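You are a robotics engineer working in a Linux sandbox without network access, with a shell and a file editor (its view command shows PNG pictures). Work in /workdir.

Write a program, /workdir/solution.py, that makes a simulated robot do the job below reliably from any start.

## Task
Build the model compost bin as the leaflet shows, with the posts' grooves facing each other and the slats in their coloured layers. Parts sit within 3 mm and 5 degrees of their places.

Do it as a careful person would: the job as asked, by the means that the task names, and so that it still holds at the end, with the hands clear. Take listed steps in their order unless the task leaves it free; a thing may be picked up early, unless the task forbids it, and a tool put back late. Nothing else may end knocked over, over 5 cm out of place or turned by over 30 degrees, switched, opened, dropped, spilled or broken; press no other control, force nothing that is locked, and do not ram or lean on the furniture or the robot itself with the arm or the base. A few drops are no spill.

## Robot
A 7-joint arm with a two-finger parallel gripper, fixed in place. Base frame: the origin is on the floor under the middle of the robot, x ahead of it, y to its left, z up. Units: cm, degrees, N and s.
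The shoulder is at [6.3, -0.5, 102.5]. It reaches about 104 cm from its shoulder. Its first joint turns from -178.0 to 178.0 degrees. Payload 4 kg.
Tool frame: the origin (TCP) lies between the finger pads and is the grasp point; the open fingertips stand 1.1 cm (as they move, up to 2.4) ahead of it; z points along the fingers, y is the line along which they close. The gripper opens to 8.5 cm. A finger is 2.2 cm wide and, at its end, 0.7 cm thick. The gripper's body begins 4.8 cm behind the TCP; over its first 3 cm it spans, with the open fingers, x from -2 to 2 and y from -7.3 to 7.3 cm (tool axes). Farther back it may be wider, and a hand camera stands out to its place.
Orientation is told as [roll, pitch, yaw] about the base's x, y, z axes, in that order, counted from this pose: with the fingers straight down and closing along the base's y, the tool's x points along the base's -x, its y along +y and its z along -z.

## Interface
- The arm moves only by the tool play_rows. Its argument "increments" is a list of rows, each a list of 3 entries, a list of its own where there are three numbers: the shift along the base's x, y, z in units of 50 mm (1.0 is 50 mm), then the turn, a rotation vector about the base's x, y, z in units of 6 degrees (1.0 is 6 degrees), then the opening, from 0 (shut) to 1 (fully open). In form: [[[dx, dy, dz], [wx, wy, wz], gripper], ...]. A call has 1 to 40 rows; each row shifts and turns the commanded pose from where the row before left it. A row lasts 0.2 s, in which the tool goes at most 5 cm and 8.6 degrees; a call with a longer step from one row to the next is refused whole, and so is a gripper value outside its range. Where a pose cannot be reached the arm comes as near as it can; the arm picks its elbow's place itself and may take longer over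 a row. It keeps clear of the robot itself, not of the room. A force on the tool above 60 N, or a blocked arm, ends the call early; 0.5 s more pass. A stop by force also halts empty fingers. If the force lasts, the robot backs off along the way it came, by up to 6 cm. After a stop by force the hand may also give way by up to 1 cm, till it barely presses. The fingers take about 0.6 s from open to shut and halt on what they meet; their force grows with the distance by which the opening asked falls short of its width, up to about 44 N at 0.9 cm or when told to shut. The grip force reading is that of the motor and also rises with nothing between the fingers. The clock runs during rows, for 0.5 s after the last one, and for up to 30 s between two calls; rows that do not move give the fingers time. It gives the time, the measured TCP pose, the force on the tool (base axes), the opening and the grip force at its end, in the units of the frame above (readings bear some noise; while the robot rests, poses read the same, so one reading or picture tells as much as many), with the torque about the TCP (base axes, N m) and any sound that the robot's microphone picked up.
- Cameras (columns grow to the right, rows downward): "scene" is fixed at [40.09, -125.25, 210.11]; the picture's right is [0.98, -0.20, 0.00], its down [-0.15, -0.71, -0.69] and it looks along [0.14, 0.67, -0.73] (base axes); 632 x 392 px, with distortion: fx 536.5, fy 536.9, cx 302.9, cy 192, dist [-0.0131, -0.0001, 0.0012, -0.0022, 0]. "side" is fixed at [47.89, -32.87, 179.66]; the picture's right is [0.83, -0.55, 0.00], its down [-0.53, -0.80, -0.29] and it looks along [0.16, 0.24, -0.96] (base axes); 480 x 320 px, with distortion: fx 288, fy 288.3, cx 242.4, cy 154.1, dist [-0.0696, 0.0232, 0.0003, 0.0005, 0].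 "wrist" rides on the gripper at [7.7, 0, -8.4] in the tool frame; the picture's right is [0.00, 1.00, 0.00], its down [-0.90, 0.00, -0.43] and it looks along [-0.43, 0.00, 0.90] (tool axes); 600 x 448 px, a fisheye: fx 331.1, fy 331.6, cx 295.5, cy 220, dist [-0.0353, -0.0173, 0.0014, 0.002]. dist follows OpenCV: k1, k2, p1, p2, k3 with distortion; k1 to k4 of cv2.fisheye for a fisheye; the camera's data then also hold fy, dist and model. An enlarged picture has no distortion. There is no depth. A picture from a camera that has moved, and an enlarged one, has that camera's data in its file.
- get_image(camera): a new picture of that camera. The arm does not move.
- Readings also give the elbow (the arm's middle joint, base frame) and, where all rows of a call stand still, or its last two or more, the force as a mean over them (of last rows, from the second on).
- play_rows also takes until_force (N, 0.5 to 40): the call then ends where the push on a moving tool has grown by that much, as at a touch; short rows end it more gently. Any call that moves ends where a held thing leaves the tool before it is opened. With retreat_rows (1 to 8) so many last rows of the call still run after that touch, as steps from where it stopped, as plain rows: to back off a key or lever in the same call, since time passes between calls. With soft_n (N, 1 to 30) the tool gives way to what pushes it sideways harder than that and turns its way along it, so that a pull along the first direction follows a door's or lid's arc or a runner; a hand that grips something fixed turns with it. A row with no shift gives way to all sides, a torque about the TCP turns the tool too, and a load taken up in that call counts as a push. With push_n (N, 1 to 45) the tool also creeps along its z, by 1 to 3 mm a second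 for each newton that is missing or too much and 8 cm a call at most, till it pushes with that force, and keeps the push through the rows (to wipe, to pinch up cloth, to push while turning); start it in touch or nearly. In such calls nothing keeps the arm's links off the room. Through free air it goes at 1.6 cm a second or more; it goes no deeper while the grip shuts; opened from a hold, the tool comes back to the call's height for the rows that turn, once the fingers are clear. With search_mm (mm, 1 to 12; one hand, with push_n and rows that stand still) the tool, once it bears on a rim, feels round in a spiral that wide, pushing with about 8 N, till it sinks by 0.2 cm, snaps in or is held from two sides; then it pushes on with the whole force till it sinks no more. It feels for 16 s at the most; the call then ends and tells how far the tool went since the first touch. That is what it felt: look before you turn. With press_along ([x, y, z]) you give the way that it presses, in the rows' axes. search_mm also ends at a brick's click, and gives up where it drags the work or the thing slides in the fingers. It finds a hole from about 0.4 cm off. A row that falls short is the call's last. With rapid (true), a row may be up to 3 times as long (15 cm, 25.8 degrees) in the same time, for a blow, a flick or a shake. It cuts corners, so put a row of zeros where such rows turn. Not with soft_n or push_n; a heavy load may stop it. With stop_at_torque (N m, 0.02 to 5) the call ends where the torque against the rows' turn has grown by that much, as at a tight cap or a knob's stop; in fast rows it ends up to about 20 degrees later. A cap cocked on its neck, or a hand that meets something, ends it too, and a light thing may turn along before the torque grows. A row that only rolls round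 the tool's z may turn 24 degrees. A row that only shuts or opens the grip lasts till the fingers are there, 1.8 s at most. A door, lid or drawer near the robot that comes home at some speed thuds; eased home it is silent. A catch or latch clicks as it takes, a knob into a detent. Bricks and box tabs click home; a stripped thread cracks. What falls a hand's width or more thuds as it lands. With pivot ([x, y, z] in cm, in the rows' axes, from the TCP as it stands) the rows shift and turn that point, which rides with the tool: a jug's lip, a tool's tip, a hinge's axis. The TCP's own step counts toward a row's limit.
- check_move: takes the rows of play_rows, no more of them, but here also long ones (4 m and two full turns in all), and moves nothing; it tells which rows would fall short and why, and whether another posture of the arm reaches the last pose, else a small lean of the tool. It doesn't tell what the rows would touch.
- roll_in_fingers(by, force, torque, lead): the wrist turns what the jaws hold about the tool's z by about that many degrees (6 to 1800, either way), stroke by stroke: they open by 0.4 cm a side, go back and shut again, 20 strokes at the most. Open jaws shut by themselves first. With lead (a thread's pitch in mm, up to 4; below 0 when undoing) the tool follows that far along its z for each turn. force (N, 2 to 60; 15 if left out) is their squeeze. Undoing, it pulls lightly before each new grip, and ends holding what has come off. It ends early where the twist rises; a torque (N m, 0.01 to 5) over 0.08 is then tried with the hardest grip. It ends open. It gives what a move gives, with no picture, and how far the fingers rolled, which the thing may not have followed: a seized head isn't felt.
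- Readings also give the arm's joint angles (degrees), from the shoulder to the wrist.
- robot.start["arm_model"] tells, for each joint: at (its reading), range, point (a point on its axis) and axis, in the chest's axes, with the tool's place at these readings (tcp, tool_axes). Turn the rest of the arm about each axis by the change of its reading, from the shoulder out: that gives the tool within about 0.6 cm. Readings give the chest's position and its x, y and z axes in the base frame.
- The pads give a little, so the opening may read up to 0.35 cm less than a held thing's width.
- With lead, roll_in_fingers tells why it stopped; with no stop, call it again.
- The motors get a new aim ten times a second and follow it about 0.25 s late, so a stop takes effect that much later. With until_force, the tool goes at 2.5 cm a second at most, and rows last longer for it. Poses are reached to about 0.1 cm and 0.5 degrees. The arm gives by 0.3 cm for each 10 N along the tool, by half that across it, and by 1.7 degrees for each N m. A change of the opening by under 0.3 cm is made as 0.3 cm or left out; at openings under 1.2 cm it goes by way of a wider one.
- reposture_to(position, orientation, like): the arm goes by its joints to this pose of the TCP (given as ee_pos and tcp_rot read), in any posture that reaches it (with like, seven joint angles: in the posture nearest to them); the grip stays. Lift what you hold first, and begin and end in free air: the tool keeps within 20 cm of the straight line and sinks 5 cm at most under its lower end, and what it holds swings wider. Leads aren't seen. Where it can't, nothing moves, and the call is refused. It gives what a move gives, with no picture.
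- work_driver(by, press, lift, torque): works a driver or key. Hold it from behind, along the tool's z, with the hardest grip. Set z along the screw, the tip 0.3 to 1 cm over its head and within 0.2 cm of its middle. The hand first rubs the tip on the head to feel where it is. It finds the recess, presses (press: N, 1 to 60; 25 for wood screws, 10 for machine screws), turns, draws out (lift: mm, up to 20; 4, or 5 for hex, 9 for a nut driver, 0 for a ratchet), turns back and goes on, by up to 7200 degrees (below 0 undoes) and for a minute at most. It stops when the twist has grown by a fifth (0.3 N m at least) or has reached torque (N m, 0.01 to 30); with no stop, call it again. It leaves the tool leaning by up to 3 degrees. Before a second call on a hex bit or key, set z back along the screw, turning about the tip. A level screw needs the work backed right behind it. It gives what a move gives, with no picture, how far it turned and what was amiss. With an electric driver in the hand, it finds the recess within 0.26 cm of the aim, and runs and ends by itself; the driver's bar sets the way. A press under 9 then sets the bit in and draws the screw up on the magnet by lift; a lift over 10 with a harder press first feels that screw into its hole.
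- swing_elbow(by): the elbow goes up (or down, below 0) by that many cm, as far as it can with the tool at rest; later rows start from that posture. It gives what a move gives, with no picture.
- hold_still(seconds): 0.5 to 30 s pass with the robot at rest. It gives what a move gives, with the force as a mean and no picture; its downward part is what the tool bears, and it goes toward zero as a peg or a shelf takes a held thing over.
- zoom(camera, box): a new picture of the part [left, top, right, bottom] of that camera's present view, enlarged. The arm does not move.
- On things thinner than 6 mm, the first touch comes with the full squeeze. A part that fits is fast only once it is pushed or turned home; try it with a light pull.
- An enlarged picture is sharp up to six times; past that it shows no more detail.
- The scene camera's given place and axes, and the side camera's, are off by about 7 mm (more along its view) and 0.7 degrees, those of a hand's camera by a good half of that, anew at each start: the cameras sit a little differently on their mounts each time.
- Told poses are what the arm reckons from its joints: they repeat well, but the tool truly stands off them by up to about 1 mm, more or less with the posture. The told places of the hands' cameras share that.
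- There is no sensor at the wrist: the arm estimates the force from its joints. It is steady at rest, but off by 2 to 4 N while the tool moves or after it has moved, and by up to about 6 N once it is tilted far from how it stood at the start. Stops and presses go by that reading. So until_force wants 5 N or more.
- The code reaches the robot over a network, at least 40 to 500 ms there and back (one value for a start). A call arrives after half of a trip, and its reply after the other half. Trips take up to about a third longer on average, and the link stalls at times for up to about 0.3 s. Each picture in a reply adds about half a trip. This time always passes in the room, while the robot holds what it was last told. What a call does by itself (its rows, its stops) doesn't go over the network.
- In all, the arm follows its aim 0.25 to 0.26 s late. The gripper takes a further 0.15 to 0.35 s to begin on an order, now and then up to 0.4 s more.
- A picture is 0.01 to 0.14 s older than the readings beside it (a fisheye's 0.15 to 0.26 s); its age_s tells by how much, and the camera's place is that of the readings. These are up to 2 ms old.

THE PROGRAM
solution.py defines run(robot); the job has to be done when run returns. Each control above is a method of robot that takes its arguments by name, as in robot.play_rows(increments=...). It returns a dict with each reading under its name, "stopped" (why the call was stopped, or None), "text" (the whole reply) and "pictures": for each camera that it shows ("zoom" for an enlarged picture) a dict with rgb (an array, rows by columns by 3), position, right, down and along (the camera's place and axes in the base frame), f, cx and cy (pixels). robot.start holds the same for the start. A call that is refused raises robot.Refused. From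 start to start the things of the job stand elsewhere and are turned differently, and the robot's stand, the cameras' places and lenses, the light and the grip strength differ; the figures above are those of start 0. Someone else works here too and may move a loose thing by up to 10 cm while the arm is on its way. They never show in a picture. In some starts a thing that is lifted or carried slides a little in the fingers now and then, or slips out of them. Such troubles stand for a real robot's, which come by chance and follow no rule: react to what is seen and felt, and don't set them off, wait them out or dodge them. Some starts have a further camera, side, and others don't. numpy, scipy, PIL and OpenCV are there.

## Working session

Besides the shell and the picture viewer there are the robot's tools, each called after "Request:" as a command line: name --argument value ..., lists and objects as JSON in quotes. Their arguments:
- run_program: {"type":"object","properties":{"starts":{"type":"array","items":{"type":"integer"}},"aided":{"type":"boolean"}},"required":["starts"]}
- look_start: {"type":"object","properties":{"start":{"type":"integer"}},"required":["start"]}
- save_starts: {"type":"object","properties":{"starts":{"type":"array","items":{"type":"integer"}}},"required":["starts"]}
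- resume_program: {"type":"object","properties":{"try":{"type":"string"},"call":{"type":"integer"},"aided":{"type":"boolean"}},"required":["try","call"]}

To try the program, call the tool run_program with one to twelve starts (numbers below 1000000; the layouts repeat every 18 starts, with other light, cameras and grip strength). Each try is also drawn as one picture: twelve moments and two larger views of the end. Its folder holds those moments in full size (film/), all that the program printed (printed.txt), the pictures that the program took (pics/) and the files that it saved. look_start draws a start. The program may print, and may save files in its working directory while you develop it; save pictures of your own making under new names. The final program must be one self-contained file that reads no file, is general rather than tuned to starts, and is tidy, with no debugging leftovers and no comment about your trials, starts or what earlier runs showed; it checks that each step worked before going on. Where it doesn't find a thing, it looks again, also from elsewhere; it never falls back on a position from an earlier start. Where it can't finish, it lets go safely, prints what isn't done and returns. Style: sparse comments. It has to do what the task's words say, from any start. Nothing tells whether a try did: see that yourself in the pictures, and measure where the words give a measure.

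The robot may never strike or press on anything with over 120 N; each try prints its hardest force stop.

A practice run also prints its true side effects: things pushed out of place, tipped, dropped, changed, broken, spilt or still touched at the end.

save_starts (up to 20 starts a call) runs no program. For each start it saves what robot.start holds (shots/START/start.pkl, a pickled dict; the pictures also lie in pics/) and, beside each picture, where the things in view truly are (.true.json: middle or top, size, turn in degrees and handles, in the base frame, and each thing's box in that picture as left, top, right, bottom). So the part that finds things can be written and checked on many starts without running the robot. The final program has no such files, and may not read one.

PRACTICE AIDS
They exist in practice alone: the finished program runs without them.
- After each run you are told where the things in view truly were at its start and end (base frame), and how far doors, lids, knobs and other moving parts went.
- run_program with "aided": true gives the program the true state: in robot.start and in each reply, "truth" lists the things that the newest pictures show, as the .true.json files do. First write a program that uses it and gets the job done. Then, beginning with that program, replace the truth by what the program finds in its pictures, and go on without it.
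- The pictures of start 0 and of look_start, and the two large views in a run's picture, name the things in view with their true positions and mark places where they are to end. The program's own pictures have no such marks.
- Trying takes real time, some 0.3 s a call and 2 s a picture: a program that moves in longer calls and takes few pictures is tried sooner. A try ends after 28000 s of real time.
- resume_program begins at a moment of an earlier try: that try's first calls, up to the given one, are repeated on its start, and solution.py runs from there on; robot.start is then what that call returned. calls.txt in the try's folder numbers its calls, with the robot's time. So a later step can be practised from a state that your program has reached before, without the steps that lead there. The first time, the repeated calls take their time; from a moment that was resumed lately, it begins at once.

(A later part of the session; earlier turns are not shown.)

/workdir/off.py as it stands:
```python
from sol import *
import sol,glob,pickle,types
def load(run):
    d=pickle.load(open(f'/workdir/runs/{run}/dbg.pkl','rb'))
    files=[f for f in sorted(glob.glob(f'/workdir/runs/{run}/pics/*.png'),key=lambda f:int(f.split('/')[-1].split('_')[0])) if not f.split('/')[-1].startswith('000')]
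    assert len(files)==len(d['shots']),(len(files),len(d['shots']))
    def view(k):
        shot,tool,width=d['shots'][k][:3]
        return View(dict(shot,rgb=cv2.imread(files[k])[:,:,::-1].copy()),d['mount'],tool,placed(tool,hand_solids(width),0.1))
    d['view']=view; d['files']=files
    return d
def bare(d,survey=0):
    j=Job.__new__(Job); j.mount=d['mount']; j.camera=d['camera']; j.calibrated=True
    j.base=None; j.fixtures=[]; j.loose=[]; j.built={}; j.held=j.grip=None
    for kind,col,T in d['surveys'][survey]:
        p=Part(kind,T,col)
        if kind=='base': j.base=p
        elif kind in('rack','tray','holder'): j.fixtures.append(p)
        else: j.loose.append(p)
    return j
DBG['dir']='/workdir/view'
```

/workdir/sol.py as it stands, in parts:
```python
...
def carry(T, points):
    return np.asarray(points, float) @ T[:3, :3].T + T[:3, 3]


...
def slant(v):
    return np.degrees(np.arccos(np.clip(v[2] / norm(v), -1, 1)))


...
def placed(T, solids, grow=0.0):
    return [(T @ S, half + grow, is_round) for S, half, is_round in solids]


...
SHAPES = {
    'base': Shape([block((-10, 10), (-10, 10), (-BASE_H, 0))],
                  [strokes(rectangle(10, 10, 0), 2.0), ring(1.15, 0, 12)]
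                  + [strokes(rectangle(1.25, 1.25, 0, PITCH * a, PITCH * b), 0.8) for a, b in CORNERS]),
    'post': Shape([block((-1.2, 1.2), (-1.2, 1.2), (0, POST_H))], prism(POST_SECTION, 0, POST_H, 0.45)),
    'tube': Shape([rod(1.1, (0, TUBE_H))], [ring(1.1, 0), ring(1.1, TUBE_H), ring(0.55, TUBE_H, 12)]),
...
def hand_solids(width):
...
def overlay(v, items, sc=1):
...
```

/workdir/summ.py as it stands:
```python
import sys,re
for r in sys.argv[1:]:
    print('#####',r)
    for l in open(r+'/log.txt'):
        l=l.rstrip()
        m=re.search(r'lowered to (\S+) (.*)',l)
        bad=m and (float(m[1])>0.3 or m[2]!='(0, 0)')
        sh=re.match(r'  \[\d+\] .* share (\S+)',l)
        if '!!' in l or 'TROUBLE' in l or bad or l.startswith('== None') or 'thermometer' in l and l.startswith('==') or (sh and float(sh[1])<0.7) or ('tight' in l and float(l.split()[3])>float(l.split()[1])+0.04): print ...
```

```bash
cd /workdir && python summ.py runs/015_start{7,8,10,11,14} | cut -c1-150 | grep -v "refit brown slat share 0.[56]"
```

```text
##### runs/015_start7
   !! t 595.7 stopped in row 9: the held thing left the tool; the commanded pose is now the measured one ['stopped in row 9: the held thing left the t
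TROUBLE the brown slat did not come up with the hand t 598.0 call 237 [58.47  9.59 82.26]
  [035] refit post share 0.25 shot 66 [ 59.65 -13.06  74.69] 96.2 moved [-0.27 -0.53  0.02 -0.03 -0.08  1.09]
  [036] refit post share 0.32 shot 66 [ 60.46 -13.9   74.66] 105.6 moved [ 0.54 -1.37 -0.02 -0.05 -0.1  10.54]
  [037] refit post share 0.24 shot 67 [57.92  1.37 74.69] -175.6 moved [-0.62 -0.04 -0.05  0.1   0.   -0.52]
  [038] refit post share 0.41 shot 67 [60.    1.81 74.74] -178.2 moved [ 1.45  0.4  -0.    0.06 -0.09 -3.12]
  [039] refit post share 0.21 shot 68 [ 59.7  -13.05  74.66] 94.6 moved [-0.22 -0.52 -0.01 -0.01 -0.07 -0.47]
  [040] refit post share 0.31 shot 68 [ 59.23 -13.96  74.7 ] 87.3 moved [-0.69 -1.43  0.03 -0.04  0.05 -7.76]
  [041] refit post share 0.26 shot 69 [58.12  1.22 74.75] -175.8 moved [-0.42 -0.19  0.01  0.04 -0.07 -0.7 ]
  [042] refit post share 0.29 shot 69 [59.37  2.34 74.73] -175.0 moved [ 0.83  0.93 -0.01  0.32 -0.31  0.13]
TROUBLE the post is not where it was t 773.6 call 303 [ 65.57   0.34 100.92]
== None brown slat [58.45 10.33 74.47] cost 0.2 leans 15 15 [ 1.27 -0.    4.15] t 908.6 real 1471 call 349
     tight 0.76 loose 0.88 [-0.19  0.02  0.39 -0.06 -0.37  0.12]
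  [049] refit post share 0.14 shot 88 [ 59.66 -11.66  74.7 ] 96.1 moved [-0.02 -0.04  0.01 -0.01 -0.06  1.21]
  [050] refit post share 0.32 shot 88 [ 60.85 -12.95  74.72] 94.7 moved [ 1.17 -1.33  0.03 -0.11 -0.13 -0.23]
  [051] refit post share 0.28 shot 89 [58.82  1.84 74.8 ] -174.2 moved [ 0.48 -0.49  0.05  0.12 -0.12  0.99]
  [052] refit post share 0.48 shot 89 [59.91  1.64 74.82] -180.0 moved [ 1.57 -0.69  0.07 -0.34  0.31 -4.74]
  [053] refit post share 0.17 shot 90 [ 59.33 -12.21  74.69] 95.7 moved [-0.35 -0.59 -0.    0.02  0.02  0.76]
  [054] refit post share 0.24 shot 90 [ 59.7  -13.02  74.69] 94.8 moved [ 0.02 -1.4   0.01 -0.04  0.01 -0.15]
  [055] refit post share 0.22 shot 91 [58.09  2.33 74.74] -174.2 moved [-0.25  0.01 -0.01 -0.15 -0.04  1.03]
  [056] refit post share 0.26 shot 91 [58.3   2.36 74.76] -174.3 moved [-0.04  0.03  0.01 -0.1   0.03  0.9 ]
TROUBLE the post is not where it was t 980.8 call 379 [ 65.5    1.28 100.7 ]
TROUBLE the base is not in view t 1009.2 call 389 [ 55.98 -39.09 114.16]
##### runs/015_start8
   !! t 193.1 stopped in row 15: the held thing left the tool; the commanded pose is now the measured one ['heard: thud', 'stopped in row 15: the held
TROUBLE the arm was stopped: stopped in row 15: the held thing left the tool; the commanded pose is now the measured one t 193.1 call 75 [ 48.31 -23.3
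  [007] refit post share 0.67 shot 38 [ 47.79 -25.79  74.49] -88.2 moved [ -0.05  -0.06   0.     0.33   0.05 -89.58]
  [009] refit post share 0.66 shot 39 [ 47.78 -25.78  74.5 ] -88.0 moved [-0.    0.01  0.01  0.    0.02  0.24]
  [011] refit post share 0.64 shot 40 [ 47.77 -25.76  74.52] 2.2 moved [ 0.01 -0.02  0.01  0.08  0.02  2.66]
     tight 0.68 loose 0.97 [ 0.08  0.   -0.76  0.07 -0.03  0.18]
     tight 0.81 loose 0.94 [ 0.08  0.04  0.06 -0.08 -3.65  0.17]
     tight 0.88 loose 0.94 [ 0.27  0.06 -0.31  0.05 -6.61  0.14]
     tight 0.82 loose 0.88 [ 0.01 -0.04 -0.38 -0.05  1.67  0.07]
  lowered to 6.27 (0, 0)
     tight 0.65 loose 0.77 [ 0.    0.06  0.08  0.05 -1.8   0.01]
   !! t 957.5 stopped in row 9: the held thing left the tool; the commanded pose is now the measured one ['heard: thud', 'stopped in row 9: the held t
TROUBLE the arm was stopped: stopped in row 9: the held thing left the tool; the commanded pose is now the measured one t 957.5 call 401 [66.55 -1.42 
TROUBLE the base is not in view t 979.5 call 412 [ 54.15 -36.54 114.31]
  [068] thermometer share 0.34 shot 109 [45.02 -9.68 76.23] -102.7 moved [-0.03  0.04  0.41  1.02  2.78 -1.3 ]
  [072] refit post share 0.33 shot 114 [61.93 -4.69 74.71] 100.2 moved [-0.05  0.5   0.04 -0.02  0.05  0.64]
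  [073] refit post share 0.52 shot 114 [60.52 -4.92 74.66] 102.3 moved [-1.46  0.27 -0.01 -0.   -0.08  2.72]
  [074] refit post share 0.31 shot 115 [59.48  8.33 74.73] -172.5 moved [-0.27 -0.29 -0.02  0.16  0.08 -1.79]
  [075] refit post share 0.47 shot 115 [58.59  7.51 74.88] -171.1 moved [-1.16 -1.11  0.12  0.06 -0.17 -0.41]
  [077] refit post share 0.42 shot 117 [59.76  8.77 74.67] -170.6 moved [ 0.01  0.15 -0.09  0.22  0.16  0.11]
  [078] refit post share 0.43 shot 117 [59.76  8.65 74.7 ] -170.8 moved [ 0.01  0.03 -0.06 -0.01  0.22 -0.05]
TROUBLE the post is not where it was t 1143.2 call 478 [ 65.19  -2.89 100.82]
TROUBLE the base is not in view t 1168.2 call 488 [ 56.03 -39.08 114.18]
##### runs/015_start10
     tight 0.78 loose 0.83 [-0.12  0.04  0.15  0.11  0.42 -0.01]
     tight 0.80 loose 0.89 [-0.14  0.01  0.26  0.08 -1.41 -0.09]
     tight 0.88 loose 0.96 [ 0.03  0.01  0.04 -0.01 -1.91  0.03]
  [057] refit green slat share 0.67 shot 76 [52.79 21.24 74.39] 88.3 moved [-0.02 -0.04 -0.07 -0.12 -0.01  0.06]
  [058] refit green slat share 0.67 shot 76 [52.79 21.24 74.39] 88.3 moved [-0.02 -0.04 -0.07 -0.12 -0.01  0.06]
     tight 0.88 loose 0.96 [ 0.04  0.02  0.08 -0.01 -1.58  0.06]
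  [090] refit tube share 0.58 shot 108 [ 57.47 -15.73  74.77] 86.5 moved [ 0.07  0.03 -0.04  0.12 -0.19 -4.59]
  [091] refit tube share 0.52 shot 108 [ 57.48 -15.73  74.76] 85.6 moved [ 0.07  0.03 -0.05  0.11 -0.23 -5.5 ]
TROUBLE the hand cannot take the thermometer t 1294.9 call 552 [ 53.06 -12.55 100.32]
TROUBLE the base is not in view t 1346.9 call 563 [ 54.11 -36.62 114.26]
  [094] thermometer share 0.67 shot 127 [ 63.81 -28.32  75.73] -58.1 moved [ 0.07  0.07 -0.22  1.34 -3.07  1.78]
== ('thermometer',) thermometer [ 63.81 -28.32  75.73] cost 7.5 leans 61 30 [-0.64  0.    2.41] t 1452.6 real 2188 call 609
   !! t 1469.3 stopped in row 7: the arm was blocked (hand on something outside); the commanded pose is now the measured one []
TROUBLE the arm was stopped: stopped in row 7: the arm was blocked (hand on something outside); the commanded pose is now the measured one t 1469.3 ca
TROUBLE the base is not in view t 1494.0 call 624 [ 55.95 -39.13 114.24]
##### runs/015_start11
     tight 0.82 loose 0.87 [-0.16  0.05  0.07  0.46  0.04 -0.04]
  [042] grip brown slat share 0.62 shot 59 [60.91 -0.67 96.88] 0.7 moved [-0.11  0.01 -0.01  0.02 -0.08  0.04]
  [049] refit green slat share 0.66 shot 66 [63.38 31.24 74.4 ] 88.4 moved [-0.02  0.05 -0.02  0.05  0.    0.05]
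     tight 0.91 loose 0.97 [ 0.16 -0.02  0.3   0.1  -5.35  0.14]
  lowered to 6.40 (0, 0)
     tight 0.88 loose 0.97 [ 0.1   0.    0.19  0.16 -3.76  0.05]
  [063] refit green slat share 0.66 shot 79 [62.94 15.55 74.38] 88.3 moved [-0.01  0.02 -0.04  0.08  0.    0.08]
     tight 0.82 loose 0.87 [-0.04  0.01 -0.12 -0.01  1.57  0.02]
  [093] refit yellow slat share 0.58 shot 108 [53.81 -3.82 82.69] -89.9 moved [-0.07  0.3   0.11  0.09 -0.07  0.1 ]
  [094] refit yellow slat share 0.54 shot 108 [53.81 -4.12 82.69] -89.9 moved [-0.07  0.01  0.11  0.09 -0.07  0.09]
== None thermometer [ 65.17 -16.21  75.25] cost 5.9 leans 35 45 [ 0.57  0.57 -4.66] t 1178.0 real 1835 call 550
== None thermometer [ 65.37 -16.    75.04] cost 6.4 leans 43 38 [ 0.67  0.67 -4.55] t 1218.2 real 1923 call 556
     tight 0.84 loose 0.89 [ 0.06 -0.01 -0.06 -0.01  0.74  0.11]
== ('thermometer',) thermometer [ 63.05 -38.36  77.21] cost 5.1 leans 18 60 [-1.11  0.    1.94] t 1305.1 real 2006 call 583
  [108] refit tube share 0.67 shot 124 [60.88 -4.1  74.69] 3.3 moved [ 0.    0.13 -0.   -0.02  0.01 -0.  ]
  [109] refit tube share 0.64 shot 124 [60.93 -4.14 74.62] 3.3 moved [ 0.04  0.09 -0.07 -0.06  0.03 -0.  ]
     tight 0.56 loose 0.90 [-0.3  -0.01  0.53  0.01  8.09 -0.34]
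  lowered to 5.61 (0, 0)
  lowered to 5.62 (0, 0)
  lowered to 5.55 (1, 0)
  lowered to 5.52 (-1, 0)
  lowered to 5.45 (0, 0.7)
     tight 0.71 loose 0.82 [-0.62 -0.    0.53  0.11  4.26  0.17]
  lowered to 2.24 (0, -0.7)
  [121] refit tube share 0.69 shot 136 [60.85 -4.14 74.81] 3.3 moved [ 0.01  0.05  0.04 -0.03  0.01  0.  ]
     tight 0.48 loose 0.66 [  0.45  -0.01   0.36   0.17 -16.4   -0.38]
  [123] grip thermometer share 0.66 shot 137 [62.67 -0.96 98.67] 60.5 moved [  0.45  -0.01   0.36   0.17 -16.4   -0.38]
   !! t 1440.6 stopped in row 5: the force on the tool changed by as much as was asked; the commanded pose now lies on the row's line, as far along as
  lowered to 4.98 (2, 0)
     tight 0.45 loose 0.71 [  0.32   0.01   0.36  -0.29 -10.04   0.52]
  lowered to 5.23 (-2, 0)
TROUBLE the thermometer does not go in t 1459.8 call 665 [ 59.42  -6.58 100.62]
TROUBLE the base is not in view t 1482.8 call 675 [ 53.99 -36.59 114.26]
TROUBLE the base is not in view t 1510.6 call 686 [ 49.   -31.58 114.29]
TROUBLE the base is not in view t 1537.6 call 697 [ 56.69 -39.69 114.28]
##### runs/015_start14
     tight 0.85 loose 0.90 [-0.05  0.02 -0.21  0.02  2.68 -0.17]
  [049] refit green slat share 0.69 shot 64 [68.52 16.73 74.48] 90.1 moved [-0.01  0.01 -0.01  0.03 -0.   -0.01]
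  [050] refit green slat share 0.56 shot 64 [68.44 16.73 74.47] 90.1 moved [-0.08  0.01 -0.01  0.02 -0.01 -0.04]
  [055] refit green slat share 0.69 shot 69 [68.53  1.   74.47] 90.1 moved [-0.03 -0.05 -0.02  0.04 -0.    0.03]
  [061] refit green slat share 0.66 shot 74 [63.51 16.73 74.48] 90.1 moved [-0.02  0.02 -0.01  0.02 -0.    0.  ]
     tight 0.81 loose 0.88 [ 0.08  0.03 -0.17  0.16 -8.56 -0.22]
     tight 0.83 loose 0.90 [ 0.03 -0.01  0.09  0.12 -2.26  0.05]
     tight 0.82 loose 0.92 [-0.06 -0.01 -0.29  0.    2.39 -0.12]
== None thermometer [ 70.93 -40.04  76.98] cost 7.7 leans 10 20 [-1.97  0.   -1.67] t 1218.9 real 1900 call 558
     tight 0.78 loose 0.88 [-0.06  0.01  0.11 -0.33 -0.91 -0.74]
== ('thermometer',) thermometer [ 59.93 -47.26  77.19] cost 4.9 leans 59 18 [-0.4   0.    2.22] t 1293.3 real 1996 call 586
     tight 0.78 loose 0.85 [-0.05 -0.02 -0.12  0.25 -0.83  0.12]
```

```bash
cd /workdir && cat mont.py; for s in 3 4 5 7 8; do echo == $s; grep -n "survey\|TROUBLE\|^==" runs/015_start$s/log.txt | grep -B1 -A1 "left the tool\|did not come" | cut -c1-130 | sed 's/\[.base.*//' ; done
```

```text
import sys,cv2,numpy as np
# usage: mont.py out cols [--rot] [--h H] files...
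a=sys.argv[1:]; out=a[0]; cols=int(a[1]); a=a[2:]
rot='--rot' in a; a=[x for x in a if x!='--rot']
H=600
if '--h' in a: i=a.index('--h'); H=int(a[i+1]); del a[i:i+2]
ims=[]
for f in a:
    im=cv2.imread(f)
    if rot: im=im[::-1,::-1].copy()
    s=H/im.shape[0]; im=cv2.resize(im,None,fx=s,fy=s,interpolation=cv2.INTER_AREA if s<1 else cv2.INTER_CUBIC)
    cv2.putText(im,f.split('/')[-1],(4,16),0,0.5,(0,0,255),1); ims.append(im)
W=max(i.shape[1] for i in ims); H=max(i.shape[0] for i in ims)
rows=(len(ims)+cols-1)//cols
M=np.zeros((rows*H,cols*W,3),np.uint8)
for k,im in enumerate(ims): M[k//cols*H:k//cols*H+im.shape[0],k%cols*W:k%cols*W+im.shape[1]]=im
cv2.imwrite(out,M)
== 3
88:== ('post', 2) post [ 48.05 -34.    74.42] cost 0.0 leans 0 0 [ 0.    0.   10.99] t 319.2 real 633 call 137
92:TROUBLE the arm was stopped: stopped in row 5: the held thing left the tool; the commanded pose is now the measured one t 337.5
140:  [016] survey 
== 4
374:== ('thermometer',) thermometer [ 53.94 -48.48  77.06] cost 5.5 leans 19 60 [-1.11  0.    1.94] t 1236.0 real 2011 call 579
380:TROUBLE the arm was stopped: stopped in row 17: the held thing left the tool; the commanded pose is now the measured one t 126
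381:TROUBLE the base is not in view t 1289.7 call 603 [ 54.07 -36.53 114.25]
== 5
143:== ('slat', 1, 0) brown slat [63.55 21.16 74.41] cost 1.1 leans 15 15 [ 1.37 -0.    4.07] t 454.4 real 882 call 217
148:TROUBLE the arm was stopped: stopped in row 8: the held thing left the tool; the commanded pose is now the measured one t 478.
189:  [034] survey 
== 7
149:== ('slat', 1, 0) brown slat [58.52 11.   74.44] cost 1.0 leans 15 15 [-1.37  0.    4.07] t 567.6 real 985 call 227
154:TROUBLE the brown slat did not come up with the hand t 598.0 call 237 [58.47  9.59 82.26]
200:  [033] survey 
== 8
55:== ('post', 0) post [ 42.22 -37.32  74.49] cost 0.0 leans 0 0 [ 0.    0.   10.99] t 167.4 real 289 call 65
60:TROUBLE the arm was stopped: stopped in row 15: the held thing left the tool; the commanded pose is now the measured one t 193.
114:  [006] survey 
--
299:== ('slat', 1, 1) green slat [52.9  36.38 74.43] cost 1.0 leans 10 10 [ 1.75 -0.    4.1 ] t 920.0 real 1452 call 391
303:TROUBLE the arm was stopped: stopped in row 9: the held thing left the tool; the commanded pose is now the measured one t 957.
305:TROUBLE the base is not in view t 979.5 call 412 [ 54.15 -36.54 114.31]
```

```bash
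cd /workdir && python - <<'E'
import cv2,numpy as np
def tile(f,k): 
    im=cv2.imread(f); return im[k//4*600:k//4*600+600,k%4*600:k%4*600+600]
ims=[tile('runs/015_start5/f034.jpg',3),tile('runs/015_start7/f033.jpg',3),tile('runs/015_start8/f006.jpg',7),cv2.resize(cv2.imread('runs/015_start4/film/'+sorted(__import__('os').listdir('runs/015_start4/film'))[-1]),(600,400))]
ims[3]=cv2.copyMakeBorder(ims[3],0,200,0,0,0)
cv2.imwrite('view/a.jpg',np.vstack([np.hstack(ims[:2]),np.hstack(ims[2:])]))
E
ls runs/015_start4/film; ls runs/015_start4/pics | tail -5
```

```text
00_0s.png
01_45s.png
02_85s.png
03_157s.png
04_232s.png
05_323s.png
06_413s.png
07_570s.png
08_791s.png
09_976s.png
10_1142s.png
11_1332s.png
675_wrist.png
678_wrist.json
678_wrist.png
681_wrist.json
681_wrist.png
```

View /workdir/view/a.jpg

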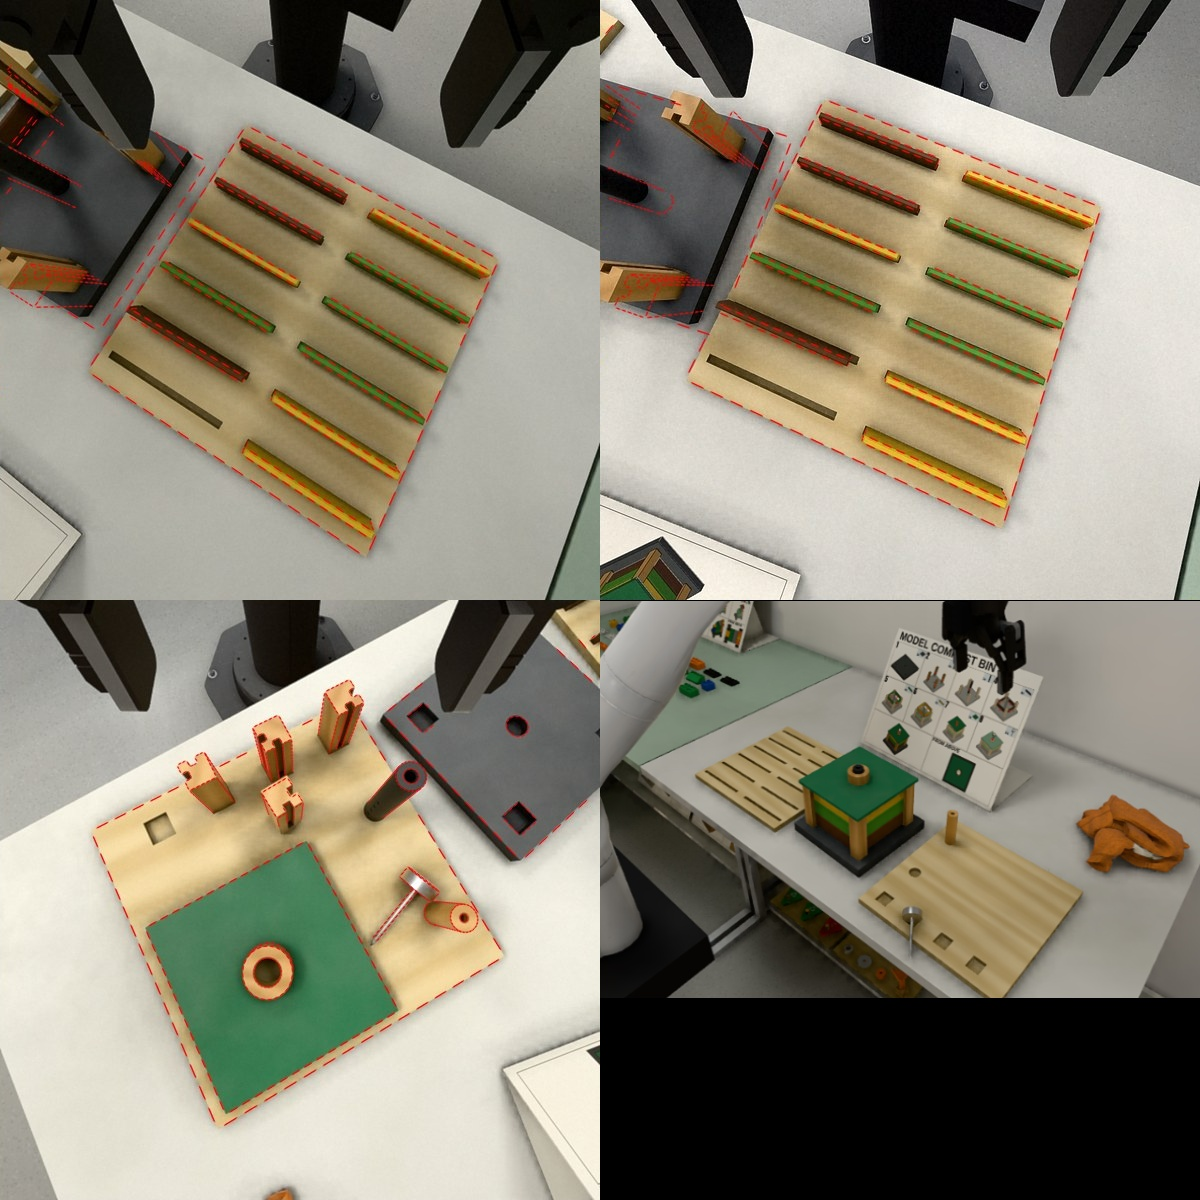

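```bash
cd /workdir && python - <<'E'
import pickle,glob,numpy as np
from sol import *
rows=[]
for r in sorted(glob.glob('runs/015_start*/dbg.pkl')):
    d=pickle.load(open(r,'rb'))
    for g in d['grips']:
        if g['kind'] in('slat','post') and g['truth']:
            t=g['truth'][0]; sh=SHAPES[g['kind']]
            c=np.array(t.get('centre',t.get('middle')))
            A=g['pads'][:3,:3].T
            e0=c-carry(g['T'],sh.middle); e1=c-carry(g['found'],sh.middle)
            ax=g['found'][:3,0]
            rows.append((r[10:17],g['shot'],g['kind'],np.array([e0@ax,e0[2]]),np.array([e1@ax,e1[2]]),t.get('tilt'),slant(g['T'][:3,2]),slant(g['found'][:3,2])))
print(t)
S=[r for r in rows if r[2]=='slat']
print(len(S),'slat: rms prior',np.sqrt(np.mean([r[3]**2 for r in S],0)),'found',np.sqrt(np.mean([r[4]**2 for r in S],0)), 'median',np.median([abs(r[3]) for r in S],0),np.median([abs(r[4]) for r in S],0))
for r in rows:
    if abs(r[3]).max()>0.25 or abs(r[4]).max()>0.22 or abs((r[5] or 0)-r[7])>2.5: print(r[0],r[1],r[2],'prior',r[3],'found',r[4],'tilt true',r[5],'prior %.1f found %.1f'%r[6:])
E
```

```text
{'name': 'green slat', 'centre': [52.1, -3.4, 102.0], 'size': [12.7, 0.6, 3.2], 'yaw': -171.0, 'tilt': 4, 'foot_top_z': [100.0, 104.1]}
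100 slat: rms prior [0.22 0.23] found [0.19 0.15] median [0.07 0.05] [0.05 0.06]
tart1/d 94 slat prior [0.12 0.08] found [-0.02 -0.3 ] tilt true 0 prior 0.1 found 2.2
tart11/ 76 slat prior [ 0.07 -0.03] found [0.16 0.2 ] tilt true 0 prior 0.1 found 3.8
tart14/ 91 slat prior [-0.04 -0.06] found [-0.03  0.03] tilt true 0 prior 0.3 found 2.6
tart14/ 96 slat prior [-0.04 -0.08] found [-0.03 -0.36] tilt true 0 prior 0.2 found 2.2
tart2/d 53 post prior [ 0.   -1.35] found [ 0.01 -0.01] tilt true 1 prior 0.4 found 0.5
tart2/d 73 slat prior [ 0.03 -0.71] found [-0.12 -0.  ] tilt true 5 prior 0.2 found 4.3
tart2/d 99 slat prior [-0.11 -0.41] found [-0.03 -0.07] tilt true 2 prior 0.0 found 0.8
tart2/d 124 slat prior [ 0.21 -0.36] found [ 0.01 -0.55] tilt true 0 prior 0.1 found 1.7
tart2/d 127 slat prior [ 0.09 -0.59] found [0.04 0.03] tilt true 16 prior 0.0 found 14.8
tart5/d 93 slat prior [ 0.5  -1.47] found [ 0.51 -0.3 ] tilt true 22 prior 0.1 found 14.9
tart5/d 118 slat prior [0.09 0.12] found [-0.56 -0.32] tilt true 0 prior 0.1 found 5.3
tart5/d 121 slat prior [-1.   -0.27] found [ 1.12 -0.45] tilt true 36 prior 0.1 found 19.2
tart5/d 124 slat prior [1.26 0.75] found [ 0.84 -0.08] tilt true 35 prior 0.4 found 19.3
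tart5/d 127 slat prior [ 0.81 -0.28] found [ 0.75 -0.51] tilt true 23 prior 0.4 found 3.0
tart5/d 130 slat prior [ 0.66 -0.56] found [ 0.19 -0.51] tilt true 22 prior 0.0 found 8.0
tart5/d 143 slat prior [ 0.1  -0.34] found [-0.03 -0.3 ] tilt true 3 prior 0.0 found 0.1
tart5/d 148 slat prior [ 0.25 -0.31] found [ 0.15 -0.27] tilt true 0 prior 0.1 found 0.2
tart5/d 178 slat prior [-0.07 -0.14] found [-0.03 -0.06] tilt true 3 prior 0.4 found 0.3
tart7/d 84 slat prior [ 0.14 -0.44] found [ 0.05 -0.01] tilt true 1 prior 0.2 found 0.6
tart8/d 70 slat prior [-0.1  -0.01] found [-0.1   0.08] tilt true 1 prior 0.1 found 3.8
tart8/d 87 slat prior [-0.05 -0.08] found [-0.17 -0.41] tilt true 0 prior 0.1 found 1.8
tart8/d 90 slat prior [-0.19 -0.42] found [-0.15 -0.39] tilt true 4 prior 0.2 found 1.8
```

```bash
cd /workdir && grep -n -A42 "^== ('thermometer'" runs/015_start11/log.txt | cut -c1-175; python mont.py view/a.jpg 3 --h 450 runs/015_start11/f1{07,08,10,11,12,13}.jpg
```

```text
376:== ('thermometer',) thermometer [ 63.05 -38.36  77.21] cost 5.1 leans 18 60 [-1.11  0.    1.94] t 1305.1 real 2006 call 583
377-  [106] refit thermometer share 0.84 shot 122 [ 63.04 -38.28  76.91] -117.1 moved [-0.01  0.08 -0.31 -0.63 -0.37  0.11]
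378-  [107] refit thermometer share 0.92 shot 123 [ 63.07 -38.23  76.99] -115.5 moved [ 0.03  0.05  0.09  1.24 -0.97  0.08]
379-  closed 3.56 42.4 [ 0.3 -1.7  3.2] [ 0.   -0.05 -0.03  0.05 -0.07 -0.37]
380-   off [-0.03 -0.03 -0.06] [ 0.32  0.74 -0.22] [-69.5  49.4 -69.1  83.6 -15.   57.3  83.2]
381-   elbow [-69.7  49.7 -69.6  83.7 -14.8  57.1  84.3]
382-  [108] refit tube share 0.67 shot 124 [60.88 -4.1  74.69] 3.3 moved [ 0.    0.13 -0.   -0.02  0.01 -0.  ]
383-  [109] refit tube share 0.64 shot 124 [60.93 -4.14 74.62] 3.3 moved [ 0.04  0.09 -0.07 -0.06  0.03 -0.  ]
384-     tight 0.56 loose 0.90 [-0.3  -0.01  0.53  0.01  8.09 -0.34]
385-  [110] grip thermometer share 0.90 shot 125 [ 61.08  -3.81 106.68] 60.6 moved [-0.3  -0.01  0.53  0.01  8.09 -0.34]
386-   settled 1 0.056
387-    h 6.55 [ 0.05 -0.08  0.01  0.06 -0.28  0.48] [0.  0.1 0.5] [-0.27, 0.09, 0.22]
388-    h 4.95 [ 0.04 -0.03  0.66  0.23 -0.59  0.54] [-1.3  0.  11.2] [-0.07, 0.0, 0.08]
389-  lowered to 5.61 (0, 0)
390-  [111] refit tube share 1.00 shot 126 [60.83 -4.19 74.74] 3.3 moved [-0.05 -0.09  0.05  0.    0.01  0.  ]
391-     tight 0.94 loose 0.90 [-0.04  0.01 -0.04  0.27  1.41  0.77]
392-  [112] grip thermometer share 0.94 shot 127 [62.87 -0.67 98.67] 60.5 moved [-0.02  0.   -0.03 -0.13 -0.14 -0.03]
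393-   settled 1 0.026
394-    h 6.55 [ 0.03 -0.04 -0.02 -0.12 -0.31  0.29] [ 1.5 -1.4 -0.4] [0.05, 0.28, 0.41]
395-    h 4.95 [ 0.11  0.12  0.66  0.11 -0.72  0.48] [-0.1  0.6 12.6] [-0.21, 0.1, 0.22]
396-  lowered to 5.62 (0, 0)
397-  [113] refit tube share 1.00 shot 128 [60.84 -4.18 74.78] 3.3 moved [ 0.01  0.01  0.03  0.01  0.   -0.  ]
398-     tight 0.81 loose 0.84 [-0.06 -0.    0.11  0.54  1.96  0.64]
399-  [114] grip thermometer share 0.81 shot 129 [62.89 -0.73 98.67] 60.6 moved [ 0.01 -0.    0.07  0.16 -0.    0.11]
400-   settled 1 0.054
401-    h 6.55 [ 0.04 -0.04 -0.   -0.   -0.3   0.4 ] [-0.2 -2.1 -0.6] [0.06, 0.01, 0.34]
402-    h 4.95 [ 0.09  0.06  0.57  0.17 -0.61  0.36] [ 1.7 -2.9  9.6] [0.33, 0.15, 0.67]
403-  lowered to 5.55 (1, 0)
404-  [115] refit tube share 1.00 shot 130 [60.83 -4.18 74.77] 3.3 moved [-0.01  0.   -0.01  0.02  0.   -0.  ]
405-     tight 0.81 loose 0.82 [-0.42 -0.    0.48  0.   -2.71 -0.19]
406-  [116] grip thermometer share 0.81 shot 131 [62.92 -0.74 98.72] 60.5 moved [ 0.03 -0.    0.    0.56  0.11  0.6 ]
407-   settled 2 0.027
408-    h 6.55 [ 0.01 -0.06  0.05 -0.21 -0.51  0.25] [ 0.2  0.  -0.7] [-0.12, 0.14, 0.22]
409-    h 4.95 [ 0.11  0.06  0.58 -0.12 -0.98  0.38] [ 1.7 -0.7  9.1] [-0.02, 0.1, 0.33]
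410-  lowered to 5.52 (-1, 0)
411-  [117] refit tube share 0.97 shot 132 [60.83 -4.17 74.78] 3.3 moved [ 0.    0.01  0.01  0.02  0.01 -0.  ]
412-     tight 0.81 loose 0.75 [-0.04  0.03  0.18 -0.98 -1.75 -0.21]
413-  [118] grip thermometer share 0.81 shot 133 [62.83 -0.66 98.66] 60.3 moved [ 0.01  0.01  0.08 -0.41  0.08 -0.3 ]
414-   settled 0 0.070
415-    h 6.55 [ 0.02 -0.02 -0.02 -0.15 -0.33  0.18] [ 1.3 -2.8 -0.2] [0.12, 0.18, 0.43]
416-    h 4.95 [ 0.05  0.04  0.48 -0.18 -0.6   0.26] [ 0.3 -0.2  7.9] [-0.08, 0.09, 0.36]
417-  lowered to 5.45 (0, 0.7)
418-  [119] refit tube share 1.00 shot 134 [60.84 -4.19 74.77] 3.3 moved [ 0.   -0.02 -0.    0.02  0.01 -0.  ]
```

View /workdir/view/a.jpg

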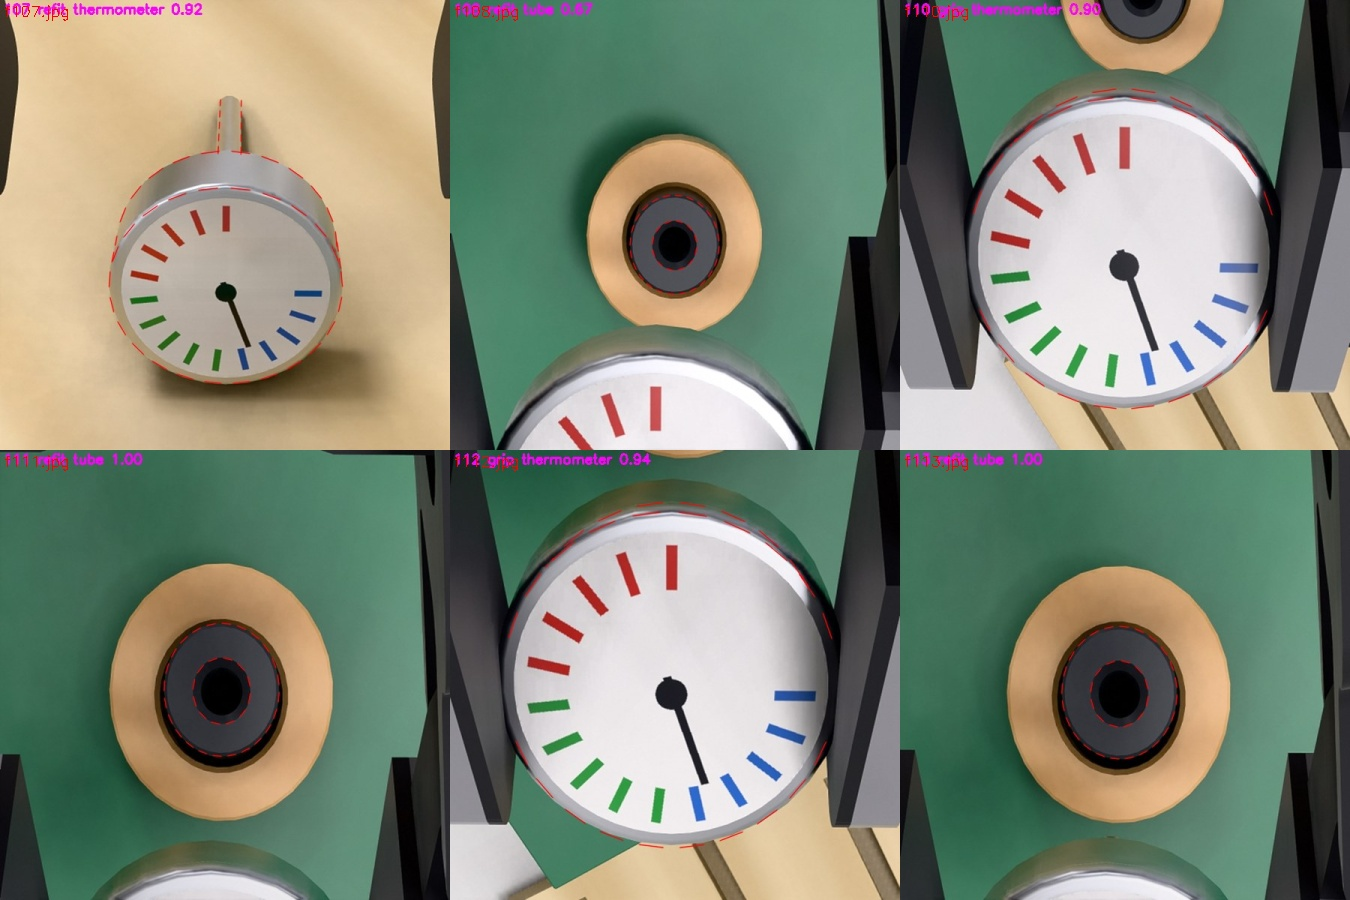

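```bash
cd /workdir && python - <<'E'
import json,glob,numpy as np
np.set_printoptions(precision=2,suppress=True)
for s in range(18):
    f=glob.glob(f'shots/{s}/pics/*scene.json')
    j=json.load(open(f[0])); print(s,j['position'],j['along'],j['f'], len(glob.glob(f'shots/{s}/pics/*side.json')))
E
grep -n -A12 "^== ('thermometer'" runs/015_start10/log.txt | cut -c1-200; grep -n "calibration" runs/015_start*/log.txt | cut -c1-190
```

```text
0 [40.09, -125.25, 210.11] [0.1394, 0.6721, -0.7272] 536.5 1
1 [23.04, -68.6, 157.53] [0.3575, 0.5628, -0.7452] 410.6 1
2 [27.47, -75.38, 152.23] [0.3238, 0.6504, -0.6871] 420.0 1
3 [-19.94, -76.3, 165.31] [0.6323, 0.4745, -0.6125] 536.5 1
4 [-7.94, -74.42, 145.63] [0.6183, 0.5213, -0.5881] 534.1 1
5 [-12.27, -96.57, 157.34] [0.5053, 0.6801, -0.5312] 536.5 1
6 [24.68, 43.48, 165.27] [0.2833, -0.4077, -0.868] 430.4 1
7 [7.96, -147.32, 182.31] [0.2363, 0.7954, -0.5581] 536.5 1
8 [7.5, -40.63, 160.55] [0.4777, 0.4015, -0.7814] 436.1 1
9 [9.06, -66.99, 157.42] [0.5002, 0.4854, -0.7171] 463.7 1
10 [60.33, -96.25, 137.29] [-0.0315, 0.7991, -0.6004] 412.9 1
11 [13.47, 81.39, 230.14] [0.2674, -0.4571, -0.8483] 536.5 1
12 [54.46, -87.17, 152.2] [0.0566, 0.6814, -0.7297] 374.0 1
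13 [-16.2, 37.7, 136.95] [0.7376, -0.3932, -0.549] 536.5 1
14 [58.94, -75.81, 164.09] [0.073, 0.5538, -0.8295] 367.8 1
15 [20.56, 56.2, 145.82] [0.3659, -0.5987, -0.7125] 518.8 1
16 [30.4, -78.66, 167.13] [0.2367, 0.5416, -0.8066] 399.4 1
17 [-1.29, -86.23, 176.42] [0.4951, 0.5657, -0.6594] 536.5 1
367:== ('thermometer',) thermometer [ 63.81 -28.32  75.73] cost 7.5 leans 61 30 [-0.64  0.    2.41] t 1452.6 real 2188 call 609
368-   elbow [  11.1   74.5   51.1   35.8   11.6   93.1 -101. ]
369-   !! t 1469.3 stopped in row 7: the arm was blocked (hand on something outside); the commanded pose is now the measured one []
370-TROUBLE the arm was stopped: stopped in row 7: the arm was blocked (hand on something outside); the commanded pose is now the measured one t 1469.3 call 613 [ 65.39 -27.94  87.12]
371-TROUBLE the base is not in view t 1494.0 call 624 [ 55.95 -39.13 114.24]
runs/015_start1/log.txt:2:calibration 7 (array([-0.13, -0.  ,  0.51, -0.36, -0.12, -0.44]), array([ 63.26, -10.7 ,  76.24]), np.float64(0.28241538020536383), 0.011462721185448525)
runs/015_start10/log.txt:2:calibration 7 (array([ 0.09, -0.04,  1.04, -0.16,  0.4 , -0.15]), array([ 57.37, -15.73,  76.2 ]), np.float64(88.17963407974166), 0.01356562767925098)
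runs/015_start11/log.txt:2:calibration 7 (array([-0.26, -0.07,  0.59,  0.31,  0.  , -0.33]), array([60.84, -4.14, 76.18]), np.float64(0.10322232614256077), 0.011038103429468638)
runs/015_start13/log.txt:3:calibration 7 (array([-0.04,  0.12, -0.28,  0.3 , -0.07, -0.15]), array([54.96, -3.97, 76.18]), np.float64(0.27163023677566145), 0.012604462933727021)
runs/015_start14/log.txt:3:calibration 7 (array([-0.26,  0.  ,  0.37,  0.18, -0.04, -0.15]), array([ 65.05, -20.59,  76.28]), np.float64(4.496920750463327), 0.0077324619852294895)
runs/015_start2/log.txt:3:calibration 7 None
runs/015_start2/log.txt:10:calibration 7 None
runs/015_start2/log.txt:13:calibration 7 (array([-0.12, -0.16,  1.25,  0.41,  0.37, -0.56]), array([58.7 , -4.4 , 76.28]), np.float64(0.585248129614275), 0.007988337917833394)
runs/015_start3/log.txt:2:calibration 7 (array([-0.02,  0.01,  0.02, -0.13,  0.22,  0.22]), array([56.61, -9.67, 76.24]), np.float64(0.40125097068090443), 0.00766609721769165)
runs/015_start4/log.txt:2:calibration 7 (array([ 0.11, -0.19, -0.85, -0.1 , -0.19, -0.06]), array([ 53.67, -14.76,  76.28]), np.float64(86.82940300396166), 0.010705703020928655)
runs/015_start5/log.txt:4:calibration 7 (array([ 0.06,  0.52,  0.31, -0.35,  0.7 ,  0.05]), array([57.2 ,  0.06, 76.14]), np.float64(0.8070529462758558), 0.013609151320655415)
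runs/015_start7/log.txt:2:calibration 6 (array([ 0.07, -0.36,  0.03, -0.09, -0.1 ,  0.29]), array([52.31, -9.05, 76.22]), np.float64(5.0795421676467525), 0.006980433272664777)
runs/015_start8/log.txt:2:calibration 6 (array([ 0.07, -0.14, -0.64,  0.31,  0.12, -0.18]), array([51.69,  0.27, 76.32]), np.float64(9.252837427283747), 0.010671324581462725)
runs/015_start9/log.txt:2:calibration 7 (array([-0.31,  0.22, -0.14, -0.21, -0.05,  0.19]), array([55.14, -9.67, 76.34]), np.float64(83.32990145465745), 0.006585619055984541)
```

```bash
cd /workdir && ls runs/015_start10/film runs/015_start10/pics | tail -22; python mont.py view/a.jpg 3 --h 420 runs/015_start10/f09{4,5}.jpg runs/015_start10/f001.jpg runs/015_start10/film/11* $(ls runs/015_start2/pics/*zoom.png | head -2)
```

```text
642_zoom.json
642_zoom.png
646_zoom.json
646_zoom.png
649_zoom.json
649_zoom.png
652_zoom.json
652_zoom.png
655_zoom.json
655_zoom.png
659_zoom.json
659_zoom.png
662_zoom.json
662_zoom.png
666_zoom.json
666_zoom.png
675_wrist.json
675_wrist.png
678_wrist.json
678_wrist.png
681_wrist.json
681_wrist.png
```

View /workdir/view/a.jpg

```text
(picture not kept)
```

```bash
cd /workdir && python - <<'E'
from off import *
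ims=[]
for run,shots in (('015_start1',[94]),('015_start11',[76]),('015_start14',[96]),('015_start2',[73,124]),('015_start5',[143]),('015_start8',[90])):
    d=load(run)
    for g in d['grips']:
        if g['shot'] in shots:
            v=d['view'](g['shot']); v.hand=placed(v.tool,hand_solids(0.55),0)
            im=overlay(v,[(SHAPES['slat'],g['T'],(),(255,0,255))])[:,180:420].copy()
            cv2.putText(im,run[9:]+' %d'%g['shot'],(4,18),0,0.6,(255,0,255),2); ims.append(im)
a=np.hstack(ims); b=np.hstack([cv2.imread('runs/015_start1/f02%d.jpg'%k) for k in (5,6)]); b=cv2.copyMakeBorder(b,0,0,0,a.shape[1]-b.shape[1],0)
cv2.imwrite('view/a.jpg',np.vstack([a,b]))
E
```

```text
(no output)
```

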